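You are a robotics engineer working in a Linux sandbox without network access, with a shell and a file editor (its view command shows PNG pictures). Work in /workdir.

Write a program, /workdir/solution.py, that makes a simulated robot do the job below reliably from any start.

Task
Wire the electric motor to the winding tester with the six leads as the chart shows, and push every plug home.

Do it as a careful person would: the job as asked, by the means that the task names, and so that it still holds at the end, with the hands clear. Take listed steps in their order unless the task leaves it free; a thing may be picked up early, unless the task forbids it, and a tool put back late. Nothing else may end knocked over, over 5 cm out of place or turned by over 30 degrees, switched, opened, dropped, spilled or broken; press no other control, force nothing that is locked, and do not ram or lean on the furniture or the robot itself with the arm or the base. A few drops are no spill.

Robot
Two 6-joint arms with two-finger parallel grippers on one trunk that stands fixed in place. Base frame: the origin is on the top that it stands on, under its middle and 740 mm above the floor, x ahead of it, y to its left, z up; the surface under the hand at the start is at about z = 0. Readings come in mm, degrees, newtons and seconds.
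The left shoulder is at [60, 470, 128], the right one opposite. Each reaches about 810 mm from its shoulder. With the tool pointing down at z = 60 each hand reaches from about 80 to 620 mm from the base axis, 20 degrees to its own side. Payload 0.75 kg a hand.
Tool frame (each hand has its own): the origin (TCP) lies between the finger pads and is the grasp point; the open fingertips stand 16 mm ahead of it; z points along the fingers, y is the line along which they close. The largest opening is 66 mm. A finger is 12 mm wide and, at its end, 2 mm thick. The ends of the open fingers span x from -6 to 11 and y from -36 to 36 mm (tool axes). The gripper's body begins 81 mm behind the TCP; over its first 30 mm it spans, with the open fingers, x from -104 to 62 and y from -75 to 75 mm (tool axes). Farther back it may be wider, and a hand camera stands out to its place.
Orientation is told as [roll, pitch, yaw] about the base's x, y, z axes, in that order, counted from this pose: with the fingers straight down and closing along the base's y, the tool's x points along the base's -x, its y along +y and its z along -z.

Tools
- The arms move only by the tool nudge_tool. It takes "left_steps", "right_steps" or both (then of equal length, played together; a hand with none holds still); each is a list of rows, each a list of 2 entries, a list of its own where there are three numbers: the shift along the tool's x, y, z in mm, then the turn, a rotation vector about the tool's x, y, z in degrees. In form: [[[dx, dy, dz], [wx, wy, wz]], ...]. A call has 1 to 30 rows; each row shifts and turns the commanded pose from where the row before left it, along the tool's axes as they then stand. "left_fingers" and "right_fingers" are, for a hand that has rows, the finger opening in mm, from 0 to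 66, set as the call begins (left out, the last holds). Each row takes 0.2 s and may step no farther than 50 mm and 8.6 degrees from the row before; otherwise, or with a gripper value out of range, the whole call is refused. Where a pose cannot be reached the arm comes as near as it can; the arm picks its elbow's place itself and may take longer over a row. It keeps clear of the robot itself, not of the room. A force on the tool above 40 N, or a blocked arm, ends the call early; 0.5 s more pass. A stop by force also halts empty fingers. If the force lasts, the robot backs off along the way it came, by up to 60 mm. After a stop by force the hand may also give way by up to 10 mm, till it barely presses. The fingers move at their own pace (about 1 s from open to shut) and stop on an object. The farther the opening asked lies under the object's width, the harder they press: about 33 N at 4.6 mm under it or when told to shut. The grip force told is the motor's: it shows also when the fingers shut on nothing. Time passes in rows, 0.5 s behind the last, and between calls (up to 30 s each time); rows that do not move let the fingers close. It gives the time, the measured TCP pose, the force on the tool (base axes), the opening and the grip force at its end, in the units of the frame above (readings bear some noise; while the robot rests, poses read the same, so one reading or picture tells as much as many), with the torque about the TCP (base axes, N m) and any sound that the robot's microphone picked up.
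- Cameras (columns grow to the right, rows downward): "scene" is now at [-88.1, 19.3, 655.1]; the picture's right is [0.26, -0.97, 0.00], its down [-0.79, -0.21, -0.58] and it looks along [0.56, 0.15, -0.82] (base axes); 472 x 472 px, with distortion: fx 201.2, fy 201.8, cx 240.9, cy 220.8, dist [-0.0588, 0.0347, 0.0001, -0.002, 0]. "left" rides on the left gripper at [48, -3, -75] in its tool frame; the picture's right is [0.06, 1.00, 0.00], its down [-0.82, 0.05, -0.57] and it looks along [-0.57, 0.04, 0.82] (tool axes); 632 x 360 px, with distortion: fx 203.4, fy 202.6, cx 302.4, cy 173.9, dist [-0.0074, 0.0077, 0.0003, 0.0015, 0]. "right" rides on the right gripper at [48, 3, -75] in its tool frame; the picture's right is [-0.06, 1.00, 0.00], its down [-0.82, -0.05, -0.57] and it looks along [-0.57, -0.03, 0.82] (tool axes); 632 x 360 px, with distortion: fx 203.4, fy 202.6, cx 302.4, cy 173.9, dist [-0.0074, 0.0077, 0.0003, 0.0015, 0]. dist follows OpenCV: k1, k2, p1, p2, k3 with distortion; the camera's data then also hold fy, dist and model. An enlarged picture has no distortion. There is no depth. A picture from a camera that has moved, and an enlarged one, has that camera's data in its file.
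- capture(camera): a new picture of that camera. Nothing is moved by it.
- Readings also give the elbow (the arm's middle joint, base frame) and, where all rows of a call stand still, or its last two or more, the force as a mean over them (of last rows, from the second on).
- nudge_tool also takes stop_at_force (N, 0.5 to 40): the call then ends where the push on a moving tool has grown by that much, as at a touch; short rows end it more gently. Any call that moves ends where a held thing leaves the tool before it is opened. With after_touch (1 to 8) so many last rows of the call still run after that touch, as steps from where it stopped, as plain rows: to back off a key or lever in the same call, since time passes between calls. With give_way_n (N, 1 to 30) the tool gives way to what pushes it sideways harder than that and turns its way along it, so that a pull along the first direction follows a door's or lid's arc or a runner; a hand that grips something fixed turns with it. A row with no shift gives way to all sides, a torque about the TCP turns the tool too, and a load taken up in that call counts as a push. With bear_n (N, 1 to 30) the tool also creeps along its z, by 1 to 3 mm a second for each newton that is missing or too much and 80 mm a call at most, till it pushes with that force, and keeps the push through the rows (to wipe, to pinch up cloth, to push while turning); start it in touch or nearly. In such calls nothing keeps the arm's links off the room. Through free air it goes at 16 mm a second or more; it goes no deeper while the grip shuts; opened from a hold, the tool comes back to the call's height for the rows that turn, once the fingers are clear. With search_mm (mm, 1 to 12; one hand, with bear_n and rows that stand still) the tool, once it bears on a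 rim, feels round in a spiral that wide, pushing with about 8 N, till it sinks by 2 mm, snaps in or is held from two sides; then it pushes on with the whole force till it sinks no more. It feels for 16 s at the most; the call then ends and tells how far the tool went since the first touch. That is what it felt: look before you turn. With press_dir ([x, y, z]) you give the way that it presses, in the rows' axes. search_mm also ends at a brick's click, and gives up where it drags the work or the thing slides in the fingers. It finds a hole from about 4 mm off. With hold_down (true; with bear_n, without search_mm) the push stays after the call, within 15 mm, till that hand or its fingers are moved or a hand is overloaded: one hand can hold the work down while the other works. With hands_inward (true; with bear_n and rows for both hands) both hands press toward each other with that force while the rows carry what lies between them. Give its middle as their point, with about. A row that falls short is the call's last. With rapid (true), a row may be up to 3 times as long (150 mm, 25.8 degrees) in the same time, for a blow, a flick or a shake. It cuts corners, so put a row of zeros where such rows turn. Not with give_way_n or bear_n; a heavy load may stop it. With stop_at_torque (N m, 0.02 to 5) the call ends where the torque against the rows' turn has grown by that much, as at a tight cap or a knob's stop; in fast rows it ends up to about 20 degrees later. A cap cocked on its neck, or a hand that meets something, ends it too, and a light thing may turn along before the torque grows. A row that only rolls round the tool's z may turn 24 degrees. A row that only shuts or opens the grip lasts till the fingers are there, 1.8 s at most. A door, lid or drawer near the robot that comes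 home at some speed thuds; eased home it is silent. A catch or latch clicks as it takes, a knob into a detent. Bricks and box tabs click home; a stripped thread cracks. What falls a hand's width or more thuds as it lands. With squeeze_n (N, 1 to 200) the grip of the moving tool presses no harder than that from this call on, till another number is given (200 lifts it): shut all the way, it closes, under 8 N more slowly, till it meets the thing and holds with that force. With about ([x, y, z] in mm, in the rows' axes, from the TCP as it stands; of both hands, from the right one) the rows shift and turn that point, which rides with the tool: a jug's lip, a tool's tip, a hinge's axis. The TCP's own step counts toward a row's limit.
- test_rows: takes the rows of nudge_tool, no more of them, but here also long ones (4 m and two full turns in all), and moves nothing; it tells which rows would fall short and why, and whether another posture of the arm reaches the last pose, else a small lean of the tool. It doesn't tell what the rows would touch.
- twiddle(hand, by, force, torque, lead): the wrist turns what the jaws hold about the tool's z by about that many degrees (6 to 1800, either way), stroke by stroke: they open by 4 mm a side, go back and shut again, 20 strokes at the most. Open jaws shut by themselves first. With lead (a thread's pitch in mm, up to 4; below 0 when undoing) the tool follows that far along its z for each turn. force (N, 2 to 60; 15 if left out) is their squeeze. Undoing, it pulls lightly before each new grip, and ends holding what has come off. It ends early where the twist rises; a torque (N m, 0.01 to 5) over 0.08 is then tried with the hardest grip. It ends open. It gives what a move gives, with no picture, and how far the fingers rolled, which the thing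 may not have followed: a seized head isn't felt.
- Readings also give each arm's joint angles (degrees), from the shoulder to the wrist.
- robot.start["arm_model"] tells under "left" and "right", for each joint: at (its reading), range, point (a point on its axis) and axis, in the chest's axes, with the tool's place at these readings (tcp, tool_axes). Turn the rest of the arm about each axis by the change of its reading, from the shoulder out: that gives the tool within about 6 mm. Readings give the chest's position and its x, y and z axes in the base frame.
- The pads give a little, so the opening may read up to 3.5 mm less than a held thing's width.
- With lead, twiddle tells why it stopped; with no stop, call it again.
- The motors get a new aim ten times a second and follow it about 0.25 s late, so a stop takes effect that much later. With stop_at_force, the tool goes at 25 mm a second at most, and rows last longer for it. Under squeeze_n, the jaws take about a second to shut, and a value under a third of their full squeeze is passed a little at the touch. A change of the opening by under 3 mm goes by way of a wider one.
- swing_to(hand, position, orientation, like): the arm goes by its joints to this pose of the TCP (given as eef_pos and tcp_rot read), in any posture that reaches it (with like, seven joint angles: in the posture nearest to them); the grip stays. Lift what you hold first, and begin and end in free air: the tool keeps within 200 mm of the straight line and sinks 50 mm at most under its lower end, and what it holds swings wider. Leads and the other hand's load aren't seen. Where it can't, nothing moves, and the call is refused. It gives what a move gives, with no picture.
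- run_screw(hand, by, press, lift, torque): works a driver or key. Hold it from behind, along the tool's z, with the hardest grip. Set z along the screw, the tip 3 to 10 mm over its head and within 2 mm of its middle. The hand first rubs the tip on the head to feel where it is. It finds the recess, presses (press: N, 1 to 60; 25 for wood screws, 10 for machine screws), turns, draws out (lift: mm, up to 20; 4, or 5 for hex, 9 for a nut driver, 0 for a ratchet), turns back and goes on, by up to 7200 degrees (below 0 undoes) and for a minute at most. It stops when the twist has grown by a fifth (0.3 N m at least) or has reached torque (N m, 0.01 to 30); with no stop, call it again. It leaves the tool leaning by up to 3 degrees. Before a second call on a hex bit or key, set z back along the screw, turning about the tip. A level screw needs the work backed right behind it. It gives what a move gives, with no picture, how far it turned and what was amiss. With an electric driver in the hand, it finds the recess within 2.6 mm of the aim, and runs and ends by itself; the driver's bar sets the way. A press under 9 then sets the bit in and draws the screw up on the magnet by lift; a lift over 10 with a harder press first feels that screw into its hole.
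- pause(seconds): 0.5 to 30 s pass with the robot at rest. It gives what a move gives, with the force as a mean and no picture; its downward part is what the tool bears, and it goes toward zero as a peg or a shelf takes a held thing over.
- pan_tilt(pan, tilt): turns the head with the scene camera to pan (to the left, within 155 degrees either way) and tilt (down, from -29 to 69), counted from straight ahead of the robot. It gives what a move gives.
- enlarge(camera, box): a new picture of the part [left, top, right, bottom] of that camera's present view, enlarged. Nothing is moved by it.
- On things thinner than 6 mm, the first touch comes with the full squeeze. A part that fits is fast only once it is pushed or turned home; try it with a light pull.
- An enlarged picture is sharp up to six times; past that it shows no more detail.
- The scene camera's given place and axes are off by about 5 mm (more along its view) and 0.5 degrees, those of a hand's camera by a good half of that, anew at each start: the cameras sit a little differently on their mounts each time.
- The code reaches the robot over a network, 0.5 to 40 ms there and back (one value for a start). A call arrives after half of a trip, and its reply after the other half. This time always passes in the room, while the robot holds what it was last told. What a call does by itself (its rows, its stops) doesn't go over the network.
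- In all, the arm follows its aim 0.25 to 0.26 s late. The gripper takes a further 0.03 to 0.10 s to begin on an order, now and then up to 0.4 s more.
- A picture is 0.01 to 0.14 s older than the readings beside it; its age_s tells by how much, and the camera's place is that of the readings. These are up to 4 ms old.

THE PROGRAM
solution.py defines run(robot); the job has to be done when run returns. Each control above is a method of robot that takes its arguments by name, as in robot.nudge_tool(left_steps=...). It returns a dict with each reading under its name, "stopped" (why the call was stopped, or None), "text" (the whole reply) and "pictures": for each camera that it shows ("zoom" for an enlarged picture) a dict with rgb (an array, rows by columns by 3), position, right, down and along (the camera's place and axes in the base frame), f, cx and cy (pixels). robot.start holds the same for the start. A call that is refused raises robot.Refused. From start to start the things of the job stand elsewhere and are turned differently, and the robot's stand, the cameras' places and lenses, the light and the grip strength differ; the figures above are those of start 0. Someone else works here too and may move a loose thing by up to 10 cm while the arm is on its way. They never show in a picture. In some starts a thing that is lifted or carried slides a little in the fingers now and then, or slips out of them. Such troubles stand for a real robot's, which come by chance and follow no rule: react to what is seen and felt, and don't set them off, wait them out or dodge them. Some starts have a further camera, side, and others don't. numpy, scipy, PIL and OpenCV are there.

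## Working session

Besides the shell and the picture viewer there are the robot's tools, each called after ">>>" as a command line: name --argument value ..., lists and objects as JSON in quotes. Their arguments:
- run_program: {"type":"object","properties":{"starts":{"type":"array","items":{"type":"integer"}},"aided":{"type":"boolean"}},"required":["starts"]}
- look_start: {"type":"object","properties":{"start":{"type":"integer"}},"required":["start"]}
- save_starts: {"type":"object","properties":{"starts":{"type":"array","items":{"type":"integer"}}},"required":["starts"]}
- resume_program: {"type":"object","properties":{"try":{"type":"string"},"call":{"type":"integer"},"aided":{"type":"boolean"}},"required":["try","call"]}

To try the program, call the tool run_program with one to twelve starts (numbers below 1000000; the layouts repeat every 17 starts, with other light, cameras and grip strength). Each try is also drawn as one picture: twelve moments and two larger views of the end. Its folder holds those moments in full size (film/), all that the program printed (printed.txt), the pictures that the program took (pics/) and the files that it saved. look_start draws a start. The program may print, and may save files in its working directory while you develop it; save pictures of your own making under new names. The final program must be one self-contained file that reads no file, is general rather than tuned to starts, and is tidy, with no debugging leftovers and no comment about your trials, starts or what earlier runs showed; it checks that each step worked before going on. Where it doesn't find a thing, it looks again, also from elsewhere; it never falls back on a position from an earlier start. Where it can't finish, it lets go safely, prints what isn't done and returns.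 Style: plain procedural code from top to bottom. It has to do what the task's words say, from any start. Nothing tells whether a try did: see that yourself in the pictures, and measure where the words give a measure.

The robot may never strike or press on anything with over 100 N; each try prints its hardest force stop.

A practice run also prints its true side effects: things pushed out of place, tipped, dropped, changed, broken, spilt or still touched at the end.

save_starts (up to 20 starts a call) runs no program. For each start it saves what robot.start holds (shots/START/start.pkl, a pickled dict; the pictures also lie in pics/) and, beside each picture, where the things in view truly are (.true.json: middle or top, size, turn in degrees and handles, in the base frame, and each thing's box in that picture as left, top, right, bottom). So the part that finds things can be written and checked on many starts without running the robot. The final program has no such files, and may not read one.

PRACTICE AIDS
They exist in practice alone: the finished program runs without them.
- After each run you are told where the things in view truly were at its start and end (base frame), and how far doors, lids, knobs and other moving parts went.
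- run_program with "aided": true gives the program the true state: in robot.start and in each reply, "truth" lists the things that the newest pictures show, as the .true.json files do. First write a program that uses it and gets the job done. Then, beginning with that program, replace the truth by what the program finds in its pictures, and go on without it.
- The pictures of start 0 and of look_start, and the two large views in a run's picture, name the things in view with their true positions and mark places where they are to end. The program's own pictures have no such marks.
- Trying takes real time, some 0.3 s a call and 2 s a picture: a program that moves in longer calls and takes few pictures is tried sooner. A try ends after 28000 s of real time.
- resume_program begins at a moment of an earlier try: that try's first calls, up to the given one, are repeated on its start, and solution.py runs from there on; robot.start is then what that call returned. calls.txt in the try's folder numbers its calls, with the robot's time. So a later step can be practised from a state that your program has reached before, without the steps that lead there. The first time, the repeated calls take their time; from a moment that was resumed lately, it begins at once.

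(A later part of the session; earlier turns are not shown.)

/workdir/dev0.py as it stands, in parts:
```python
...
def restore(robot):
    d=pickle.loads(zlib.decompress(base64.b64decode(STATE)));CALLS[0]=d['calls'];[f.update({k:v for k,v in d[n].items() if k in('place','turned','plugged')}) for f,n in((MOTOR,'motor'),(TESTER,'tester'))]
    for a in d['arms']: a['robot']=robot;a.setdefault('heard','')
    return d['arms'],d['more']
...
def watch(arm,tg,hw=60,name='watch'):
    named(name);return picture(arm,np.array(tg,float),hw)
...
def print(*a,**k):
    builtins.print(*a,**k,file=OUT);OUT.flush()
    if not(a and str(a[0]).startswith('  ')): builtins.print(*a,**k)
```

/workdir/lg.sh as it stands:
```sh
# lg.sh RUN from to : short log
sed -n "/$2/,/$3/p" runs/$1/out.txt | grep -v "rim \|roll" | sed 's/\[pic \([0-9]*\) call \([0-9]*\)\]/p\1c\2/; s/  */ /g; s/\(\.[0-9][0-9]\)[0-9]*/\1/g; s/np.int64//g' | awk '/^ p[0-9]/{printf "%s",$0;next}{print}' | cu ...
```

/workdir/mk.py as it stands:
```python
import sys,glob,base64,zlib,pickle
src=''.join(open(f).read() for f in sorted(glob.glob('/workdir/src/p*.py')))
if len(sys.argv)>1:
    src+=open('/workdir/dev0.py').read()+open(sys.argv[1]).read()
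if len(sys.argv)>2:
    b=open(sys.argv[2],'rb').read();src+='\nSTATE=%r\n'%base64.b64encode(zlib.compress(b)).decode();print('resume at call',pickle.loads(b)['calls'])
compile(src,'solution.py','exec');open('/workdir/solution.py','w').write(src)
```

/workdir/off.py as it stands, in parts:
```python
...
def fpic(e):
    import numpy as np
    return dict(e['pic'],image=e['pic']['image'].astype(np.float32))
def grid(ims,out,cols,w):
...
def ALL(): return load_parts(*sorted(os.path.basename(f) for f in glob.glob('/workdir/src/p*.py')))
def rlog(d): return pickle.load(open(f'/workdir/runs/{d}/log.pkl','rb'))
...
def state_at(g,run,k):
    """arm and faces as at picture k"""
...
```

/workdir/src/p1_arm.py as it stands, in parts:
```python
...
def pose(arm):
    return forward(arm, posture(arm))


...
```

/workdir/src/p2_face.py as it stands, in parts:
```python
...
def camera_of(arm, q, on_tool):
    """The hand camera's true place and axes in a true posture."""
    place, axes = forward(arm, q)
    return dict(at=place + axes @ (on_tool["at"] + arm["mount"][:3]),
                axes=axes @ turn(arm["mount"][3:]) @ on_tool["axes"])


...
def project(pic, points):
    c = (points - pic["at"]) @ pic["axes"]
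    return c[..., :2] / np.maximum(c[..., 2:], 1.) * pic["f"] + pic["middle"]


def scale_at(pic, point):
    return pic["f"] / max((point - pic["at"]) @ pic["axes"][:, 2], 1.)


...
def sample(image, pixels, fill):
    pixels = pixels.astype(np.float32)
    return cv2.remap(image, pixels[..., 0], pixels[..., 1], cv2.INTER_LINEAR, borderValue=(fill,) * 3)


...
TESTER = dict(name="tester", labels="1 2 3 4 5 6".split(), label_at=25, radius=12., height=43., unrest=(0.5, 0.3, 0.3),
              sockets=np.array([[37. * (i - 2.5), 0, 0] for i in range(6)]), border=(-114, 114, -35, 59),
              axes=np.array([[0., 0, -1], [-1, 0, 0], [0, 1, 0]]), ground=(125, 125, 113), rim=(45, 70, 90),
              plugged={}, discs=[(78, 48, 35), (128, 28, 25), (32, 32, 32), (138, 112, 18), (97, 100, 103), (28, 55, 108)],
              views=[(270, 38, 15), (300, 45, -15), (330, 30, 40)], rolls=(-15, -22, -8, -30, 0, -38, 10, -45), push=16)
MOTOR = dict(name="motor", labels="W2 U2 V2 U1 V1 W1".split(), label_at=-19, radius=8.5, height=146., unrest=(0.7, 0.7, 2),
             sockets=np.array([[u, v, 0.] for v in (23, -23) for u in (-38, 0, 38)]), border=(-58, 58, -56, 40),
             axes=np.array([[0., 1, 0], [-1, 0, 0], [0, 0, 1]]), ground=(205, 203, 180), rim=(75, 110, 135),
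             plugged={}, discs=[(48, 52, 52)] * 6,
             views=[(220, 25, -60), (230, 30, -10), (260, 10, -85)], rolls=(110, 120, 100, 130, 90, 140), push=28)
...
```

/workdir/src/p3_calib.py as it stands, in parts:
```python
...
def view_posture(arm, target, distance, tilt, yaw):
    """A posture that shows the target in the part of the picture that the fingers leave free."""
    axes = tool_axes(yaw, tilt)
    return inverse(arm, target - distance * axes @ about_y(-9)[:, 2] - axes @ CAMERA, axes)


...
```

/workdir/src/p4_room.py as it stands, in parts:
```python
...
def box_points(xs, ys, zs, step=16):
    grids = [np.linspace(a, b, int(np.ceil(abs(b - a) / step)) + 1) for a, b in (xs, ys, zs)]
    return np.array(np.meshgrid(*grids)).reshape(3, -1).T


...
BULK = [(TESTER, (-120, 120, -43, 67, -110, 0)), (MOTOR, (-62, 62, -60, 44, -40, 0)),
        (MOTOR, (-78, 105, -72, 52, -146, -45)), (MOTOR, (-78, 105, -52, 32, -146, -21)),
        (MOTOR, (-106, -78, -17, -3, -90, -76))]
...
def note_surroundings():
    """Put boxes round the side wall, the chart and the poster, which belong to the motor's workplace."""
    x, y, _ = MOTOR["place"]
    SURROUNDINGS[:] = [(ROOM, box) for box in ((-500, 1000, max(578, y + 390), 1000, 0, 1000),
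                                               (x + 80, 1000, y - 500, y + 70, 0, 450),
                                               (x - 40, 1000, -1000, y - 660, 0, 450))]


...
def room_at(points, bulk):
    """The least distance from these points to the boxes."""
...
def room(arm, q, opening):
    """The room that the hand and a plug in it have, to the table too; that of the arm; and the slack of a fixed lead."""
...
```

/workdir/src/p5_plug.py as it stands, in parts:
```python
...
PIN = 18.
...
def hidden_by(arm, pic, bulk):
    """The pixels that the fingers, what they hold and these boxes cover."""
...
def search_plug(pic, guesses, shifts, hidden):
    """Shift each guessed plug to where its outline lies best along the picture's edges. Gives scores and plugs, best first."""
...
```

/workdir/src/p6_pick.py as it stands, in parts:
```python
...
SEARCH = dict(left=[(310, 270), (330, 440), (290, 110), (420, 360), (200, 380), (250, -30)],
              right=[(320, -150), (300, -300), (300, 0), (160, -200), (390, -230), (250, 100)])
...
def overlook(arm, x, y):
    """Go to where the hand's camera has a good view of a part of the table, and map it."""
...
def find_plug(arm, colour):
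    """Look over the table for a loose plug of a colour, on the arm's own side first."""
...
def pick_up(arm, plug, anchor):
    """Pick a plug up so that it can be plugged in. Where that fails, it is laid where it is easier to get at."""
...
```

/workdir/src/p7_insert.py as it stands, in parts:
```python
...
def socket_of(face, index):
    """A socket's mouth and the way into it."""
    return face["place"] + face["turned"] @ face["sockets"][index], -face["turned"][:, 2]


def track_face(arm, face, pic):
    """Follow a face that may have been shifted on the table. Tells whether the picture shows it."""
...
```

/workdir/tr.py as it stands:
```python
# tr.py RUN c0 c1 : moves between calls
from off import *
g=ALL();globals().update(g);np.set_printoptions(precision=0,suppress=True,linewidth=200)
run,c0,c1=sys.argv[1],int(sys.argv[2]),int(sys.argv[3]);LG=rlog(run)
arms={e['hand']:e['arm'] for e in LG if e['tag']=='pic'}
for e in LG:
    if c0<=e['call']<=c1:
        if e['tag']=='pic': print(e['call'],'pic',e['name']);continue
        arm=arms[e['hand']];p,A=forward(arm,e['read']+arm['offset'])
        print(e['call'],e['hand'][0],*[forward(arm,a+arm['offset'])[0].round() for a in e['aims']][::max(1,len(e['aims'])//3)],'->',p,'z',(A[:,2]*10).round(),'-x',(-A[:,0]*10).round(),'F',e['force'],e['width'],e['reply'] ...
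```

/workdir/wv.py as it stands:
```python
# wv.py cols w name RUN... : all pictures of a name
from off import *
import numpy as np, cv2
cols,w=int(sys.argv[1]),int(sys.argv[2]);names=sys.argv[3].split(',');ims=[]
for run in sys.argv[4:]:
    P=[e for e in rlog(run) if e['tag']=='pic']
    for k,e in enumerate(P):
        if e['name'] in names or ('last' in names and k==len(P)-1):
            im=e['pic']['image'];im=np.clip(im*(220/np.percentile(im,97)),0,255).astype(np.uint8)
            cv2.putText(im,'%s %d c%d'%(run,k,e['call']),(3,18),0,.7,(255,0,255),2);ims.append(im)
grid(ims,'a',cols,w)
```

```bash
cd /workdir && for r in 024_start9 025_start2 025_start10 025_start13; do echo == $r; grep "^pull" runs/$r/printed.txt; done; python tr.py 025_start2 78 100 | cut -c1-200 | sed 's/ -x \[[^]]*\]//' | tail -22;  python tr.py 025_start10 78 100 | cut -c1-200 | sed 's/ -x \[[^]]*\]//' | tail -22
```

```text
== 024_start9
pull r365:0/5 l375:0/6 l379:0/4 l383:0/4 l389:1/3 l395:1/3 l401:1/3 l408:2/3 l415:2/4 l423:2/4 l431:2/3 l439:4/3 l447:4/3 l456:5/3 l464:5/3 l473:5/3 l482:7/1 r491:7/13 l501:8/11 l510:8/11 l519:8/11 l528:8/10 l537:11/10 l547:15/7 r556:3/5 5.9 5.3
== 025_start2
pull l377:0/0 l377:1/0 l379:3/0 r382:3/7 l392:6/6 l396:8/6 l401:10/5 r407:7/9 l417:10/6 r423:5/13 l433:9/8 l440:11/5 r447:9/14 l457:14/14 l464:15/9 r472:12/19 l482:15/14 l490:15/12 r499:11/15 l509:14/11 l517:15/5 r526:12/16 l536:14/9 r545:12/15 l555:15/10 5.9 5.3
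== 025_start10
pull r357:1/6 l367:5/6 l373:5/6 l379:6/6 l385:6/5 l392:7/6 l399:6/6 l407:6/5 l415:6/6 l423:6/6 l431:7/5 l439:7/6 l448:7/5 l456:7/5 l465:8/4 r474:7/16 l484:8/15 l493:9/14 l502:10/14 l511:11/11 l520:14/10 r530:11/14 l540:12/12 l549:14/6 r558:13/13 5.5 5.9
== 025_start13
pull l357:1/-2 l362:1/-2 l368:3/-1 l375:3/-1 l382:4/-1 l389:4/-1 l396:4/-1 l404:5/-1 l412:5/-2 l420:5/-2 l429:5/0 l437:4/-1 l446:5/-1 l454:5/0 l463:4/-1 l472:2/0 l481:3/-1 l490:2/0 l500:3/0 l509:2/-1 l518:1/-1 l527:2/-1 l537:1/0 l546:3/-1 l556:2/0 5.7 5.5
78 l [262. 170.  92.] [343. 423. 147.] [345. 422. 120.] [345. 422. 100.] -> [338. 402. 102.] z [-0. -4. -9.] F [ -1. -16.   0.] 5.9 
79 l [340. 407.  86.] [341. 411.  69.] [343. 415.  53.] [344. 419.  37.] [345. 423.  20.] -> [342. 411.  24.] z [-0. -4. -9.] F [ -2. -21.   3.] 5.9 
80 l -> [344. 427.  20.] z [ 0. -4. -9.] F [1. 0. 1.] 19.8 
81 l [350. 426.  50.] [349. 425.  70.] [348. 423.  90.] [347. 422. 110.] -> [344. 435.  98.] z [ 0. -4. -9.] F [-1. -0. -4.] 19.8 
82 r [ 289. -118.   68.] [ 289. -118.   83.] [ 288. -119.   98.] [ 288. -119.  113.] -> [ 286. -124.   95.] z [ 1.  4. -9.] F [ 0.  0. -4.] 5.6 
83 r [ 287. -122.  104.] [319. -74. 106.] -> [316. -78. 103.] z [ 0.  4. -9.] F [-5. -4. -1.] 5.6 
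84 r [316. -76.  88.] [316. -76.  72.] [316. -76.  55.] [316. -76.  39.] [316. -75.  22.] -> [320. -75.  32.] z [ 0.  4. -9.] F [ 1. -4. 14.] 5.6 
85 r -> [315. -74.  23.] z [ 0.  4. -9.] F [-0.  2.  3.] 20.5 
86 r [321. -71.  64.] [320. -72.  83.] [320. -73. 102.] [319. -75. 121.] -> [313. -77.  91.] z [-0.  4. -9.] F [-2.  0. -2.] 20.5 
87 r [315. -75. 102.] [ 268. -421.  327.] -> [ 270. -417.  319.] z [ -0.  -0. -10.] F [ 1.  1. -3.] 20.5 
88 l [347. 435. 102.] [455. 306. 288.] -> [454. 311. 281.] z [ 2. -4. -9.] F [-4.  2. -4.] 66.0 
89 pic look_at_face
90 l [453. 311. 290.] [325. 229. 369.] -> [327. 230. 366.] z [ -0.  -1. -10.] F [-4.  3. -6.] 66.0 
91 pic overlook
78 r [ 335. -113.   48.] -> [ 332. -109.   37.] z [ 2.  4. -9.] F [ 8. 12. -3.] 5.9 
79 l [197.  25.  75.] [197.  26.  95.] [196.  27. 115.] -> [207.  34.  90.] z [ 4.  2. -9.] F [ 8.  3. -6.] 5.5 
80 l [207.  32. 102.] [384. 401. 149.] [384. 400. 121.] [384. 400. 101.] -> [379. 395.  97.] z [-0. -4. -9.] F [ 1. -1.  2.] 5.5 
81 l [381. 397.  78.] [383. 398.  59.] [384. 400.  40.] [385. 401.  21.] -> [383. 399.  21.] z [-0. -4. -9.] F [ 1. -1.  2.] 5.5 
82 l -> [383. 399.  20.] z [-0. -4. -9.] F [-0. -1.  1.] 19.6 
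83 l [389. 400.  48.] [389. 400.  64.] [388. 400.  80.] [388. 400.  96.] [388. 401. 112.] -> [384. 400.  97.] z [-0. -4. -9.] F [-0. -1. -3.] 19.6 
84 r [ 336. -105.   71.] [ 335. -105.   86.] [ 335. -106.  101.] [ 334. -106.  116.] -> [ 330. -111.   94.] z [ 2.  3. -9.] F [ 1.  0. -3.] 5.9 
85 r [ 332. -109.  104.] [ 351. -104.  106.] -> [ 347. -106.  102.] z [ 0.  4. -9.] F [-4. -4. -1.] 5.9 
86 r [ 348. -105.   88.] [ 348. -105.   71.] [ 349. -105.   55.] [ 349. -105.   39.] [ 349. -105.   22.] -> [ 349. -105.   23.] z [ 0.  4. -9.] F [ 1. -0.  2.] 5.9 
87 r -> [ 348. -105.   20.] z [-0.  4. -9.] F [-1. -2.  1.] 20.0 
88 r [ 353. -101.   62.] [ 352. -102.   81.] [ 352. -103.  101.] [ 351. -104.  121.] -> [ 348. -106.   96.] z [-0.  4. -9.] F [-0. -0. -3.] 20.0 
89 r [ 349. -104.  107.] [ 268. -421.  327.] -> [ 270. -420.  319.] z [ -0.   0. -10.] F [ 0.  1. -3.] 20.0 
90 l [386. 401. 104.] [494. 215. 288.] -> [493. 217. 283.] z [ 2. -4. -9.] F [-6.  3. -2.] 65.9 
91 pic look_at_face
92 l [491. 218. 295.] [319. 233. 379.] -> [325. 228. 364.] z [ -0.  -1. -10.] F [ 1.  0. -3.] 65.9 
93 pic overlook
```

```bash
cd /workdir && python - <<'E'
from off import *
import numpy as np, cv2
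g=ALL();globals().update(g)
ims=[]
for run in ('029_start0','029_start2','020_start5','029_start8','024_start9','029_start10','025_start13','022_start15'):
    P=[e for e in rlog(run) if e['tag']=='pic']
    e=P[1];im=e['pic']['image'];im=np.clip(im*(220/np.percentile(im,97)),0,255).astype(np.uint8)
    cv2.putText(im,run,(3,18),0,.7,(255,0,255),2);ims.append(im)
grid(ims,'a',3,530)
E
```

```text
(no output)
```

View /workdir/v/a.png

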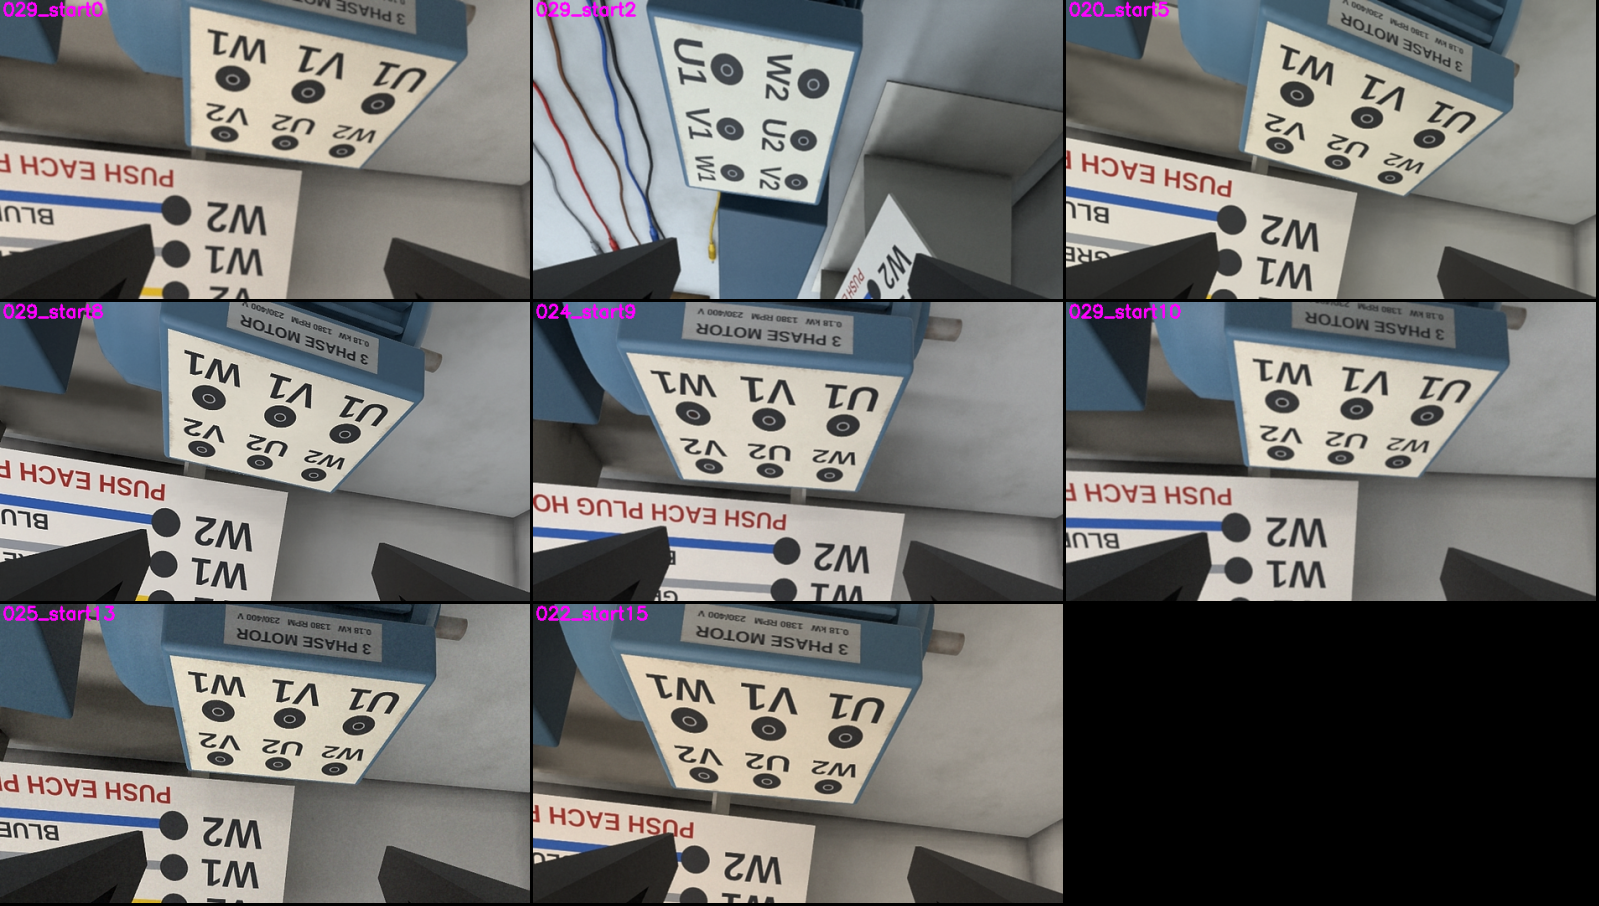

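```bash
cd /workdir
cat > e25.py <<'E'
def experiment(robot):
    (L,R),_=restore(robot);note_surroundings()
    global send
    plug=find_plug(R,'yellow')
    s0=send
    def send(arm,*a,**k):
        ok=s0(arm,*a,**k)
        if arm['width']<25 and CALLS[0]>34:
            p,A=pose(arm);watch(arm,p+A@[-5,0,15],90)
        return ok
    pick_up(R,plug,None)
    send=s0
    overlook(R,320,-200)
E
python mk.py e25.py runs/030_start4/snap_survey.pkl
```

```text
resume at call 23
```

>>> resume_program --try "030_start4" --call 23

```text
start 4: the program ran to its end; ended at 80 s after 22 calls; force stops 0; side effects: none; picture: runs/031_start4/film.png
truly, at the start (base frame, mm): grey lead middle [174.0, -51.0, 2.0]; grey plug middle [167.0, 230.0, 6.0], turned -180.0 degrees; grey plug middle [182.0, -331.0, 6.0], turned -180.0 degrees; red lead middle [250.0, 133.0, 2.0]; red plug middle [272.0, 411.0, 6.0], turned 173.0 degrees; red plug middle [263.0, -147.0, 6.0], turned -177.0 degrees; brown lead middle [283.0, -9.0, 2.0]; brown plug middle [280.0, 271.0, 6.0], turned -176.0 degrees; brown plug middle [286.0, -289.0, 6.0], turned 180.0 degrees; blue lead middle [311.0, 77.0, 2.0]; blue plug middle [321.0, 357.0, 6.0], turned 177.0 degrees; blue plug middle [304.0, -204.0, 6.0], turned 177.0 degrees; black lead middle [351.0, 28.0, 2.0]; black plug middle [357.0, 309.0, 6.0], turned 178.0 degrees; black plug middle [346.0, -253.0, 6.0], turned 178.0 degrees; yellow lead middle [399.0, 47.0, 2.0]
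truly, at the end (base frame, mm): grey lead middle [174.0, -51.0, 2.0]; grey plug middle [167.0, 230.0, 6.0], turned -180.0 degrees; grey plug middle [182.0, -331.0, 6.0], turned -180.0 degrees; red lead middle [250.0, 133.0, 2.0]; red plug middle [272.0, 411.0, 6.0], turned 173.0 degrees; red plug middle [263.0, -147.0, 6.0], turned -177.0 degrees; brown lead middle [283.0, -9.0, 2.0]; brown plug middle [280.0, 271.0, 6.0], turned -176.0 degrees; brown plug middle [286.0, -289.0, 6.0], turned 180.0 degrees; blue lead middle [311.0, 77.0, 2.0]; blue plug middle [321.0, 357.0, 6.0], turned 177.0 degrees; blue plug middle [304.0, -204.0, 6.0], turned 177.0 degrees; black lead middle [351.0, 28.0, 2.0]; black plug middle [357.0, 309.0, 6.0], turned 178.0 degrees; black plug middle [346.0, -253.0, 6.0], turned 178.0 degrees; yellow lead middle [398.0, 45.0, 2.0]
```

```bash
cd /workdir && bash lg.sh 031_start4 "pic 0" "zzz" | head -20; python wv.py 4 400 watch,last 031_start4
```

```text
 p0c25 candidate 0.45 [ 391.5 -234.5 6. ] 270.0
 p1c26 on table 0.41 0.97 [ 391.55 -234.91 8.03] -91 -2
 on table 0.33 0.56 [ 392.06 -229.22 5.88] 90 -1
 grasp 57.0 (18, (38), 0)
 p2c29 on table 0.51 1.00 [ 391. -234.22 7.67] -90 -1
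 p3c36 closed 2.6 [2.15 0.67 3.44] [-1.6 -2.9 3.5]
 p4c38 p5c40 p6c42 p7c45
```

View /workdir/v/a.png

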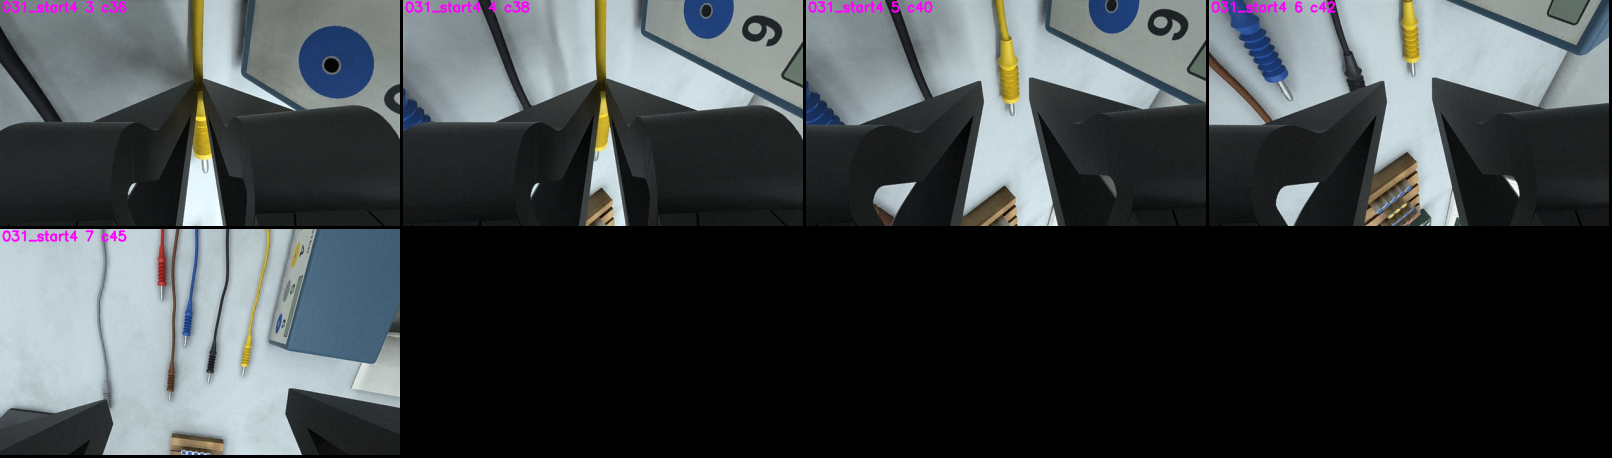

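```bash
cd /workdir && cat t28.py; python t28.py 2>&1 | cut -c1-220
```

```text
from off import *
G=ALL();globals().update(G)
np.set_printoptions(precision=0,suppress=True,linewidth=220)
C=pickle.load(open('cal.pkl','rb'))
for s in range(16):
    th={}
    for f in glob.glob(f'shots/{s}/pics/*.true.json'):
        for t in json.load(open(f))['things']:
            if t['name'].endswith('lead'): th[t['name'].split()[0]]=t
    tp,ta=C[s]['tester'][:2];mp,ma=C[s]['motor'][:2]
    o=[s,'lean %.1f'%np.degrees(np.arccos(ma[2,2])),'M',mp[:2],'%d'%(heading(ma[:,0])+90),'T',tp[:2],'%d'%(heading(ta[:,0])+90)]
    for c in('yellow','black'):
        if c not in th: continue
        cs=np.array(th[c]['corners']);r=cs[cs[:,1].argmin()];l=cs[cs[:,1].argmax()]
        o+=['|',c,'R(u,d)',((r-tp)@ta)[[0,2]],'L(u,v)',((l-mp)@ma)[:2]]
    print(*o)
0 lean 1.8 M [516. 267.] -2 T [424.  13.] -2 | yellow R(u,d) [92. 21.] L(u,v) [-152.  -40.] | black R(u,d) [240. -13.] L(u,v) [   2. -150.]
1 lean 0.1 M [508. 166.] 0 T [447. -89.] -5 | yellow R(u,d) [112. 111.] L(u,v) [-148. -161.] | black R(u,d) [195.  28.] L(u,v) [ -58. -106.]
2 lean 2.2 M [492. 260.] 0 T [437.  17.] -2 | yellow R(u,d) [95. 31.] L(u,v) [-153.  -46.] | black R(u,d) [198. 110.] L(u,v) [ -64. -149.]
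3 lean 0.3 M [515. 140.] 0 T [ 450. -109.] -1 | yellow R(u,d) [204.  23.] L(u,v) [ -53. -120.] | black R(u,d) [183.  89.] L(u,v) [ -76. -162.]
4 lean 0.1 M [477. 157.] 4 T [426. -97.] -1 | yellow R(u,d) [109.  26.] L(u,v) [-147.  -64.] | black R(u,d) [130.  75.] L(u,v) [-132. -110.]
5 lean 1.4 M [514. 167.] -8 T [417. -76.] -2 | yellow R(u,d) [100.  23.] L(u,v) [-147.  -80.] | black R(u,d) [186.  77.] L(u,v) [ -54. -179.]
6 lean 0.2 M [451. 170.] 0 T [377. -71.] 0 | yellow R(u,d) [196.  78.] L(u,v) [ -64. -114.] | black R(u,d) [194. 114.] L(u,v) [ -66. -163.]
7 lean 0.2 M [499. 147.] 2 T [ 439. -107.] -7 | yellow R(u,d) [58. 46.] L(u,v) [-203. -128.] | black R(u,d) [97. 75.] L(u,v) [-161.  -67.]
8 lean 1.4 M [515. 159.] -6 T [ 450. -102.] 2 | yellow R(u,d) [97. 33.] L(u,v) [-133.  -85.] | black R(u,d) [98. 98.] L(u,v) [-122. -175.]
9 lean 1.6 M [494. 189.] 1 T [431. -50.] 0 | yellow R(u,d) [67. 32.] L(u,v) [-197.  -66.] | black R(u,d) [150.   1.] L(u,v) [-106. -129.]
10 lean 1.9 M [516. 172.] -3 T [453. -84.] 3 | yellow R(u,d) [18. 39.] L(u,v) [-216.  -15.] | black R(u,d) [191. 150.] L(u,v) [ -33. -174.]
11 lean 0.4 M [487. 164.] 0 T [430. -97.] 0 | yellow R(u,d) [55. 59.] L(u,v) [-187. -129.] | black R(u,d) [163. 112.] L(u,v) [ -80. -155.]
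12 lean 0.4 M [504. 152.] 2 T [454. -96.] -5 | yellow R(u,d) [102.  50.] L(u,v) [-162.  -83.] | black R(u,d) [190.  57.] L(u,v) [ -77. -144.]
13 lean 1.8 M [521. 218.] 0 T [444. -27.] -9 | yellow R(u,d) [39. 39.] L(u,v) [-219.  -29.] | black R(u,d) [235.  80.] L(u,v) [ -34. -116.]
14 lean 0.3 M [504. 165.] -2 T [452. -92.] 2 | yellow R(u,d) [60. 70.] L(u,v) [-163. -111.] | black R(u,d) [207. 215.] L(u,v) [ -10. -175.]
15 lean 2.1 M [433. 203.] 3 T [389. -56.] -3 | yellow R(u,d) [108.  38.] L(u,v) [-141.  -32.] | black R(u,d) [173.  80.] L(u,v) [ -85. -126.]
```

```bash
cd /workdir && cat > t32.py <<'E'
from off import *
g=ALL();globals().update(g);np.set_printoptions(precision=0,suppress=True,linewidth=200)
P=[e for e in rlog('030_start3') if e['tag']=='pic']
arms={}
for k,e in enumerate(P):
    if e['name']=='overlook' and e['hand'] not in arms: arms[e['hand']]=state_at(g,'030_start3',k)[0];print(e['pic']['image'].shape,e['pic']['f'])
MOTOR['plugged']={};TESTER['plugged']={}
xs,ys=np.arange(60,601,20),np.arange(-560,601,20);Gd=np.array([[x,y,6.] for x in xs for y in ys])
def vis(arm,x,y):
    target=np.array([x,y,6.])
    for distance,yaw in product((440,380,320),arm['side']*np.array([80,50,0,-80])):
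        q=view_posture(arm,target,distance,-8,yaw)
        if q is not None and (room(arm,q,66)>0).all(): break
    else: return None,None
    arm['read']=q-arm['offset'];arm['width']=66
    view=dict(arm['lens'],**camera_of(arm,q,arm['lens']));size=arm['frame']
    half=np.clip(290*scale_at(view,target),size[0]/12,size[0]/2)*size/size[0];middle=np.clip(project(view,target),half,size-half)
    view['image']=np.zeros((360,632,3));hid=hidden_by(arm,view,BULK)
    ok=np.ones(len(Gd),bool)
    for d in((0,35,0),(0,-35,0),(15,0,0),(-15,0,0)):
        px=project(view,Gd+d);ins=(np.abs(px-middle)<half).all(1)&(np.abs(Gd+d-target)[:,:2]<[320,240]).all(1)
        ok&=ins&(sample(hid,px[None],255)[0]==0)
    return ok,(distance,int(yaw))
for n in('left','right'):
    arm=arms[n]
    for v in SEARCH[n][:4]:
        ok,d=vis(arm,*v);print(n,v,d)
    V={(x,y):vis(arm,x,y) for x in range(200,461,30) for y in range(-420,481,30)};V={k:v for k,v in V.items() if v[0] is not None}
    X,Y=Gd[:,0],Gd[:,1]
    if n=='left': w=((X>=110)&(X<=520)&(Y>=130)&(Y<=530))*1.+0.05*((X>=60)&(X<=540)&(Y>-150)&(Y<580))
    else: w=((X>=110)&(X<=440)&(Y>=-400)&(Y<=0))*1.+0.05*((X>=60)&(X<=480)&(Y>-500)&(Y<250))
    w*=np.array([room_at(p[None],BULK)>10 for p in Gd])*(np.hypot(X-40,abs(Y)-470)>170)
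    keys=list(V);A=np.array([V[k][0] for k in keys])*1.
    cov=((A*w).sum(1)[:,None]+(A*w).sum(1)[None]-(A*w)@A.T);i,j=np.unravel_index(cov.argmax(),cov.shape)
    seq=[keys[i],keys[j]];left=w*~(V[keys[i]][0]|V[keys[j]][0])
    for _ in range(4):
        k=keys[(A@left).argmax()];seq.append(k);left=left*~V[k][0]
    print(n,[(k,V[k][1]) for k in seq])
    M=np.full(len(Gd),'.');
    for i,k in list(enumerate(seq))[::-1]: M[V[k][0]]=str(i)
    for r,x in list(zip(M.reshape(len(xs),-1),xs))[::-1]: print('%4d'%x,''.join(r[::-1]))
E
python t32.py
```

```text
(357, 632, 3) 422.8
(357, 632, 3) 417.9
left (310, 270) (440, 80)
left (330, 440) (440, 50)
left (290, 110) (440, 80)
left (420, 360) (440, 80)
left [((200, 240), (440, 0)), ((350, 420), (440, 50)), ((320, 60), (380, 80)), ((200, -30), (380, 80)), ((410, 270), (440, 80)), ((260, 270), (440, 80))]
 600 ................44.........................................
 580 ...............144.........................................
 560 .....11..44...1114.........................................
 540 .....111.444441111.........................................
 520 ....11111144111115.........................................
 500 ...111111111111111.........................................
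 480 ..1111111111111111.........................................
 460 ..1111111111111111.........................................
 440 .111111111111111114........................................
 420 1111111111111111122222222222222.3333.......................
 400 1111111111111110000000000222222.3333.......................
 380 111111111110000000000000022222233333.......................
 360 111111111111000000000000222222233333.......................
 340 111111111111000000000000222222.33333.......................
 320 111111111111000000000000222222333333.......................
 300 .1111111111100000000000022222233333........................
 280 ..111111110000000000000000222233333........................
 260 ..111111000000000000000000000233333........................
 240 .1111111000000000000000000000233333........................
 220 11111111000000000000000000000233333........................
 200 11111111000000000000000000000233333........................
 180 11111111000000000000000000000233333........................
 160 11111115000000000000000000000333333........................
 140 1111111500000000000000000000033333.........................
 120 ...111..00000000000000000000233333.........................
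 100 ........0000.5555555..322222233333.........................
  80 .............5555555...22222233333.........................
  60 ............5555555....22222233333.........................
right (320, -150) (440, -80)
right (300, -300) (440, -80)
right (300, 0) (320, -80)
right (160, -200) (440, -80)
right [((260, -60), (440, -80)), ((320, -240), (440, -80)), ((350, -390), (440, -80)), ((200, 60), (320, -80)), ((200, -240), (440, -80)), ((200, -30), (440, -80))]
 600 ..............................................222222.......
 580 .............................................2222222.......
 560 .............................................2222222.......
 540 .............................................2222222.......
 520 ............................................12222222.......
 500 ............................................1222222222.222.
 480 ............................................11222222222222.
 460 ............................................11111122222222.
 440 ..........................................1111111122222222.
 420 ........................3333500000000411111111111112222222.
 400 ........................3333500000000000011111111112222222.
 380 ........................33335000000000000111111111122222222
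 360 ........................33335000000000000011111111122222222
 340 ........................33335000000000000011111111122222222
 320 ........................33333000000000000011111111122222222
 300 .........................3333000000000000011111111122222222
 280 .........................3333000000000000011111111122222222
 260 .........................3333300000000000011111111112222222
 240 .........................3333300000000000011111111112222222
 220 .........................33333000000000000111111111122222..
 200 .........................333330000000000000111111112222....
 180 .........................333330000000000000111112222222....
 160 .........................3333300000000000001111122222222...
 140 .........................3333300000000000011111122222222...
 120 ..........................333300000000041111111122222222...
 100 ..........................333300000000041111111122222222...
  80 ..........................3333300000000411111111142222222..
  60 ..........................33333000000004111111111......22..
```

```bash
cd /workdir && cat > t33.py <<'E'
from off import *
g=ALL();g['print']=lambda *a:None;globals().update({k:v for k,v in g.items() if k!='print'});np.set_printoptions(precision=1,suppress=True,linewidth=200)
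ims=[]
for run in ('030_start1','030_start3','030_start4','030_start6'):
    P=[e for e in rlog(run) if e['tag']=='pic']
    for hand,face in(('right',TESTER),('left',MOTOR)):
        ks=[k for k,e in enumerate(P) if e['name']=='look_at_face' and e['hand']==hand and 'plug' not in e['arm']]
        for k in (ks[2],ks[-1]):
            arm,e=state_at(g,run,k);pic=fpic(e);track_face(arm,face,pic);o=[]
            for i in range(6):
                (mouth,into),axes=socket_of(face,i),face['turned'];home=mouth+PIN*into
                sc,(tip,_)=search_plug(pic,[(home,into)],box_points((-1,1),(-1,1),(-2,18),0.5)@axes.T,(-1,PIN-1))[0]
                o.append('%s%.2f/%4.1f'%('*' if i in face['plugged'] else ' ',sc,(home-tip)@into))
            print(run,hand[0],*o)
        ims.append(e['pic']['image'])
grid(ims,'a',4,400)
E
python t33.py; grep -c snap runs/030_start*/out.txt; grep -h "snap$" runs/030_*/out.txt | sed 's/[][]/ /g' | awk '{printf "%s/%s ",$2,$5}'
```

```text
030_start1 r  -0.01/ 1.0  -0.06/-2.0 *0.45/ 0.0 *0.49/-1.0  -0.08/18.0 *0.46/ 2.0
030_start1 r *0.45/ 0.0 *0.49/-0.5 *0.46/-0.5 *0.51/-1.0 *0.33/-2.0 *0.48/ 2.0
030_start1 l  -0.01/ 3.0  0.09/18.0 *0.54/-1.5  0.05/ 6.0  0.07/ 4.0 *0.51/ 1.5
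030_start1 l  0.00/ 3.5 *0.62/ 0.5 *0.55/-1.5 *0.60/ 2.0 *0.43/ 2.0 *0.27/ 0.5
030_start3 r  -0.02/ 0.0  -0.05/13.5 *0.56/ 1.5 *0.52/ 1.0  -0.06/ 3.5 *0.52/ 2.0
030_start3 r *0.51/ 0.5 *0.55/ 1.5 *0.57/ 0.5 *0.53/ 1.0 *0.32/ 1.0 *0.53/ 2.0
030_start3 l  0.01/-2.0  0.04/ 2.5 *0.52/-1.5  0.06/ 6.5  0.07/ 6.0 *0.52/ 2.0
030_start3 l  0.01/-2.0 *0.59/ 0.5 *0.52/ 0.5 *0.59/ 3.0 *0.36/ 2.0 *0.37/ 1.5
030_start4 r *0.48/ 0.5  -0.06/17.0 *0.53/-0.5  -0.09/18.0  -0.06/16.5 *0.50/-0.5
030_start4 r *0.47/ 0.0 *0.52/-0.5 *0.53/-0.5  -0.08/ 1.5 *0.32/ 1.0 *0.50/-0.5
030_start4 l  0.01/ 3.0  0.07/-2.0 *0.52/-1.0  0.05/ 5.5  0.07/ 4.0 *0.52/ 1.5
030_start4 l  0.02/ 2.0 *0.58/ 0.5 *0.54/-1.5 *0.58/ 2.5 *0.53/ 0.5 *0.36/ 1.5
030_start6 r  -0.02/ 0.0  -0.06/14.0 *0.54/-1.0 *0.52/ 0.5  -0.06/ 1.5 *0.49/ 1.0
030_start6 r *0.49/ 0.5 *0.52/ 0.5 *0.51/-0.5 *0.53/ 0.0 *0.34/ 0.5 *0.51/-0.5
030_start6 l  0.02/ 2.5  0.06/-2.0 *0.50/-1.0  0.05/ 3.5  0.08/ 1.5 *0.50/ 1.5
030_start6 l  0.02/-2.0  0.07/-2.0 *0.51/-1.5 *0.58/ 1.5 *0.41/ 1.5 *0.49/ 1.5
runs/030_start1/out.txt:24
runs/030_start3/out.txt:24
runs/030_start4/out.txt:23
runs/030_start6/out.txt:23
7.4/15.84 14.5/16.72 12.4/15.58 7.8/15.47 10.5/15.45 8.3/15.69 12.3/17.09 16.9/16.89 15.5/16.74 15.8/16.63 14.0/17.28 7.4/15.61 6.9/15.64 9.5/15.23 11.9/16.92 15.6/15.01 5.7/16.82 14.5/16.91 13.0/16.11 12.9/16.86 13.7/16.77 13.5/16.11 12.9/16.88 11.5/16.74 9.7/16.97 8.8/15.89 13.8/16.58 15.1/16.13 18.2/16.07 11.3/16.37 10.3/16.51 14.7/16.16 7.4/16.05 10.5/17.1 10.5/16.87 10.1/17.15 10.6/15.7 10.7/16.59 15.5/16.41 17.8/15.85 12.0/16.65 16.7/15.77 
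```

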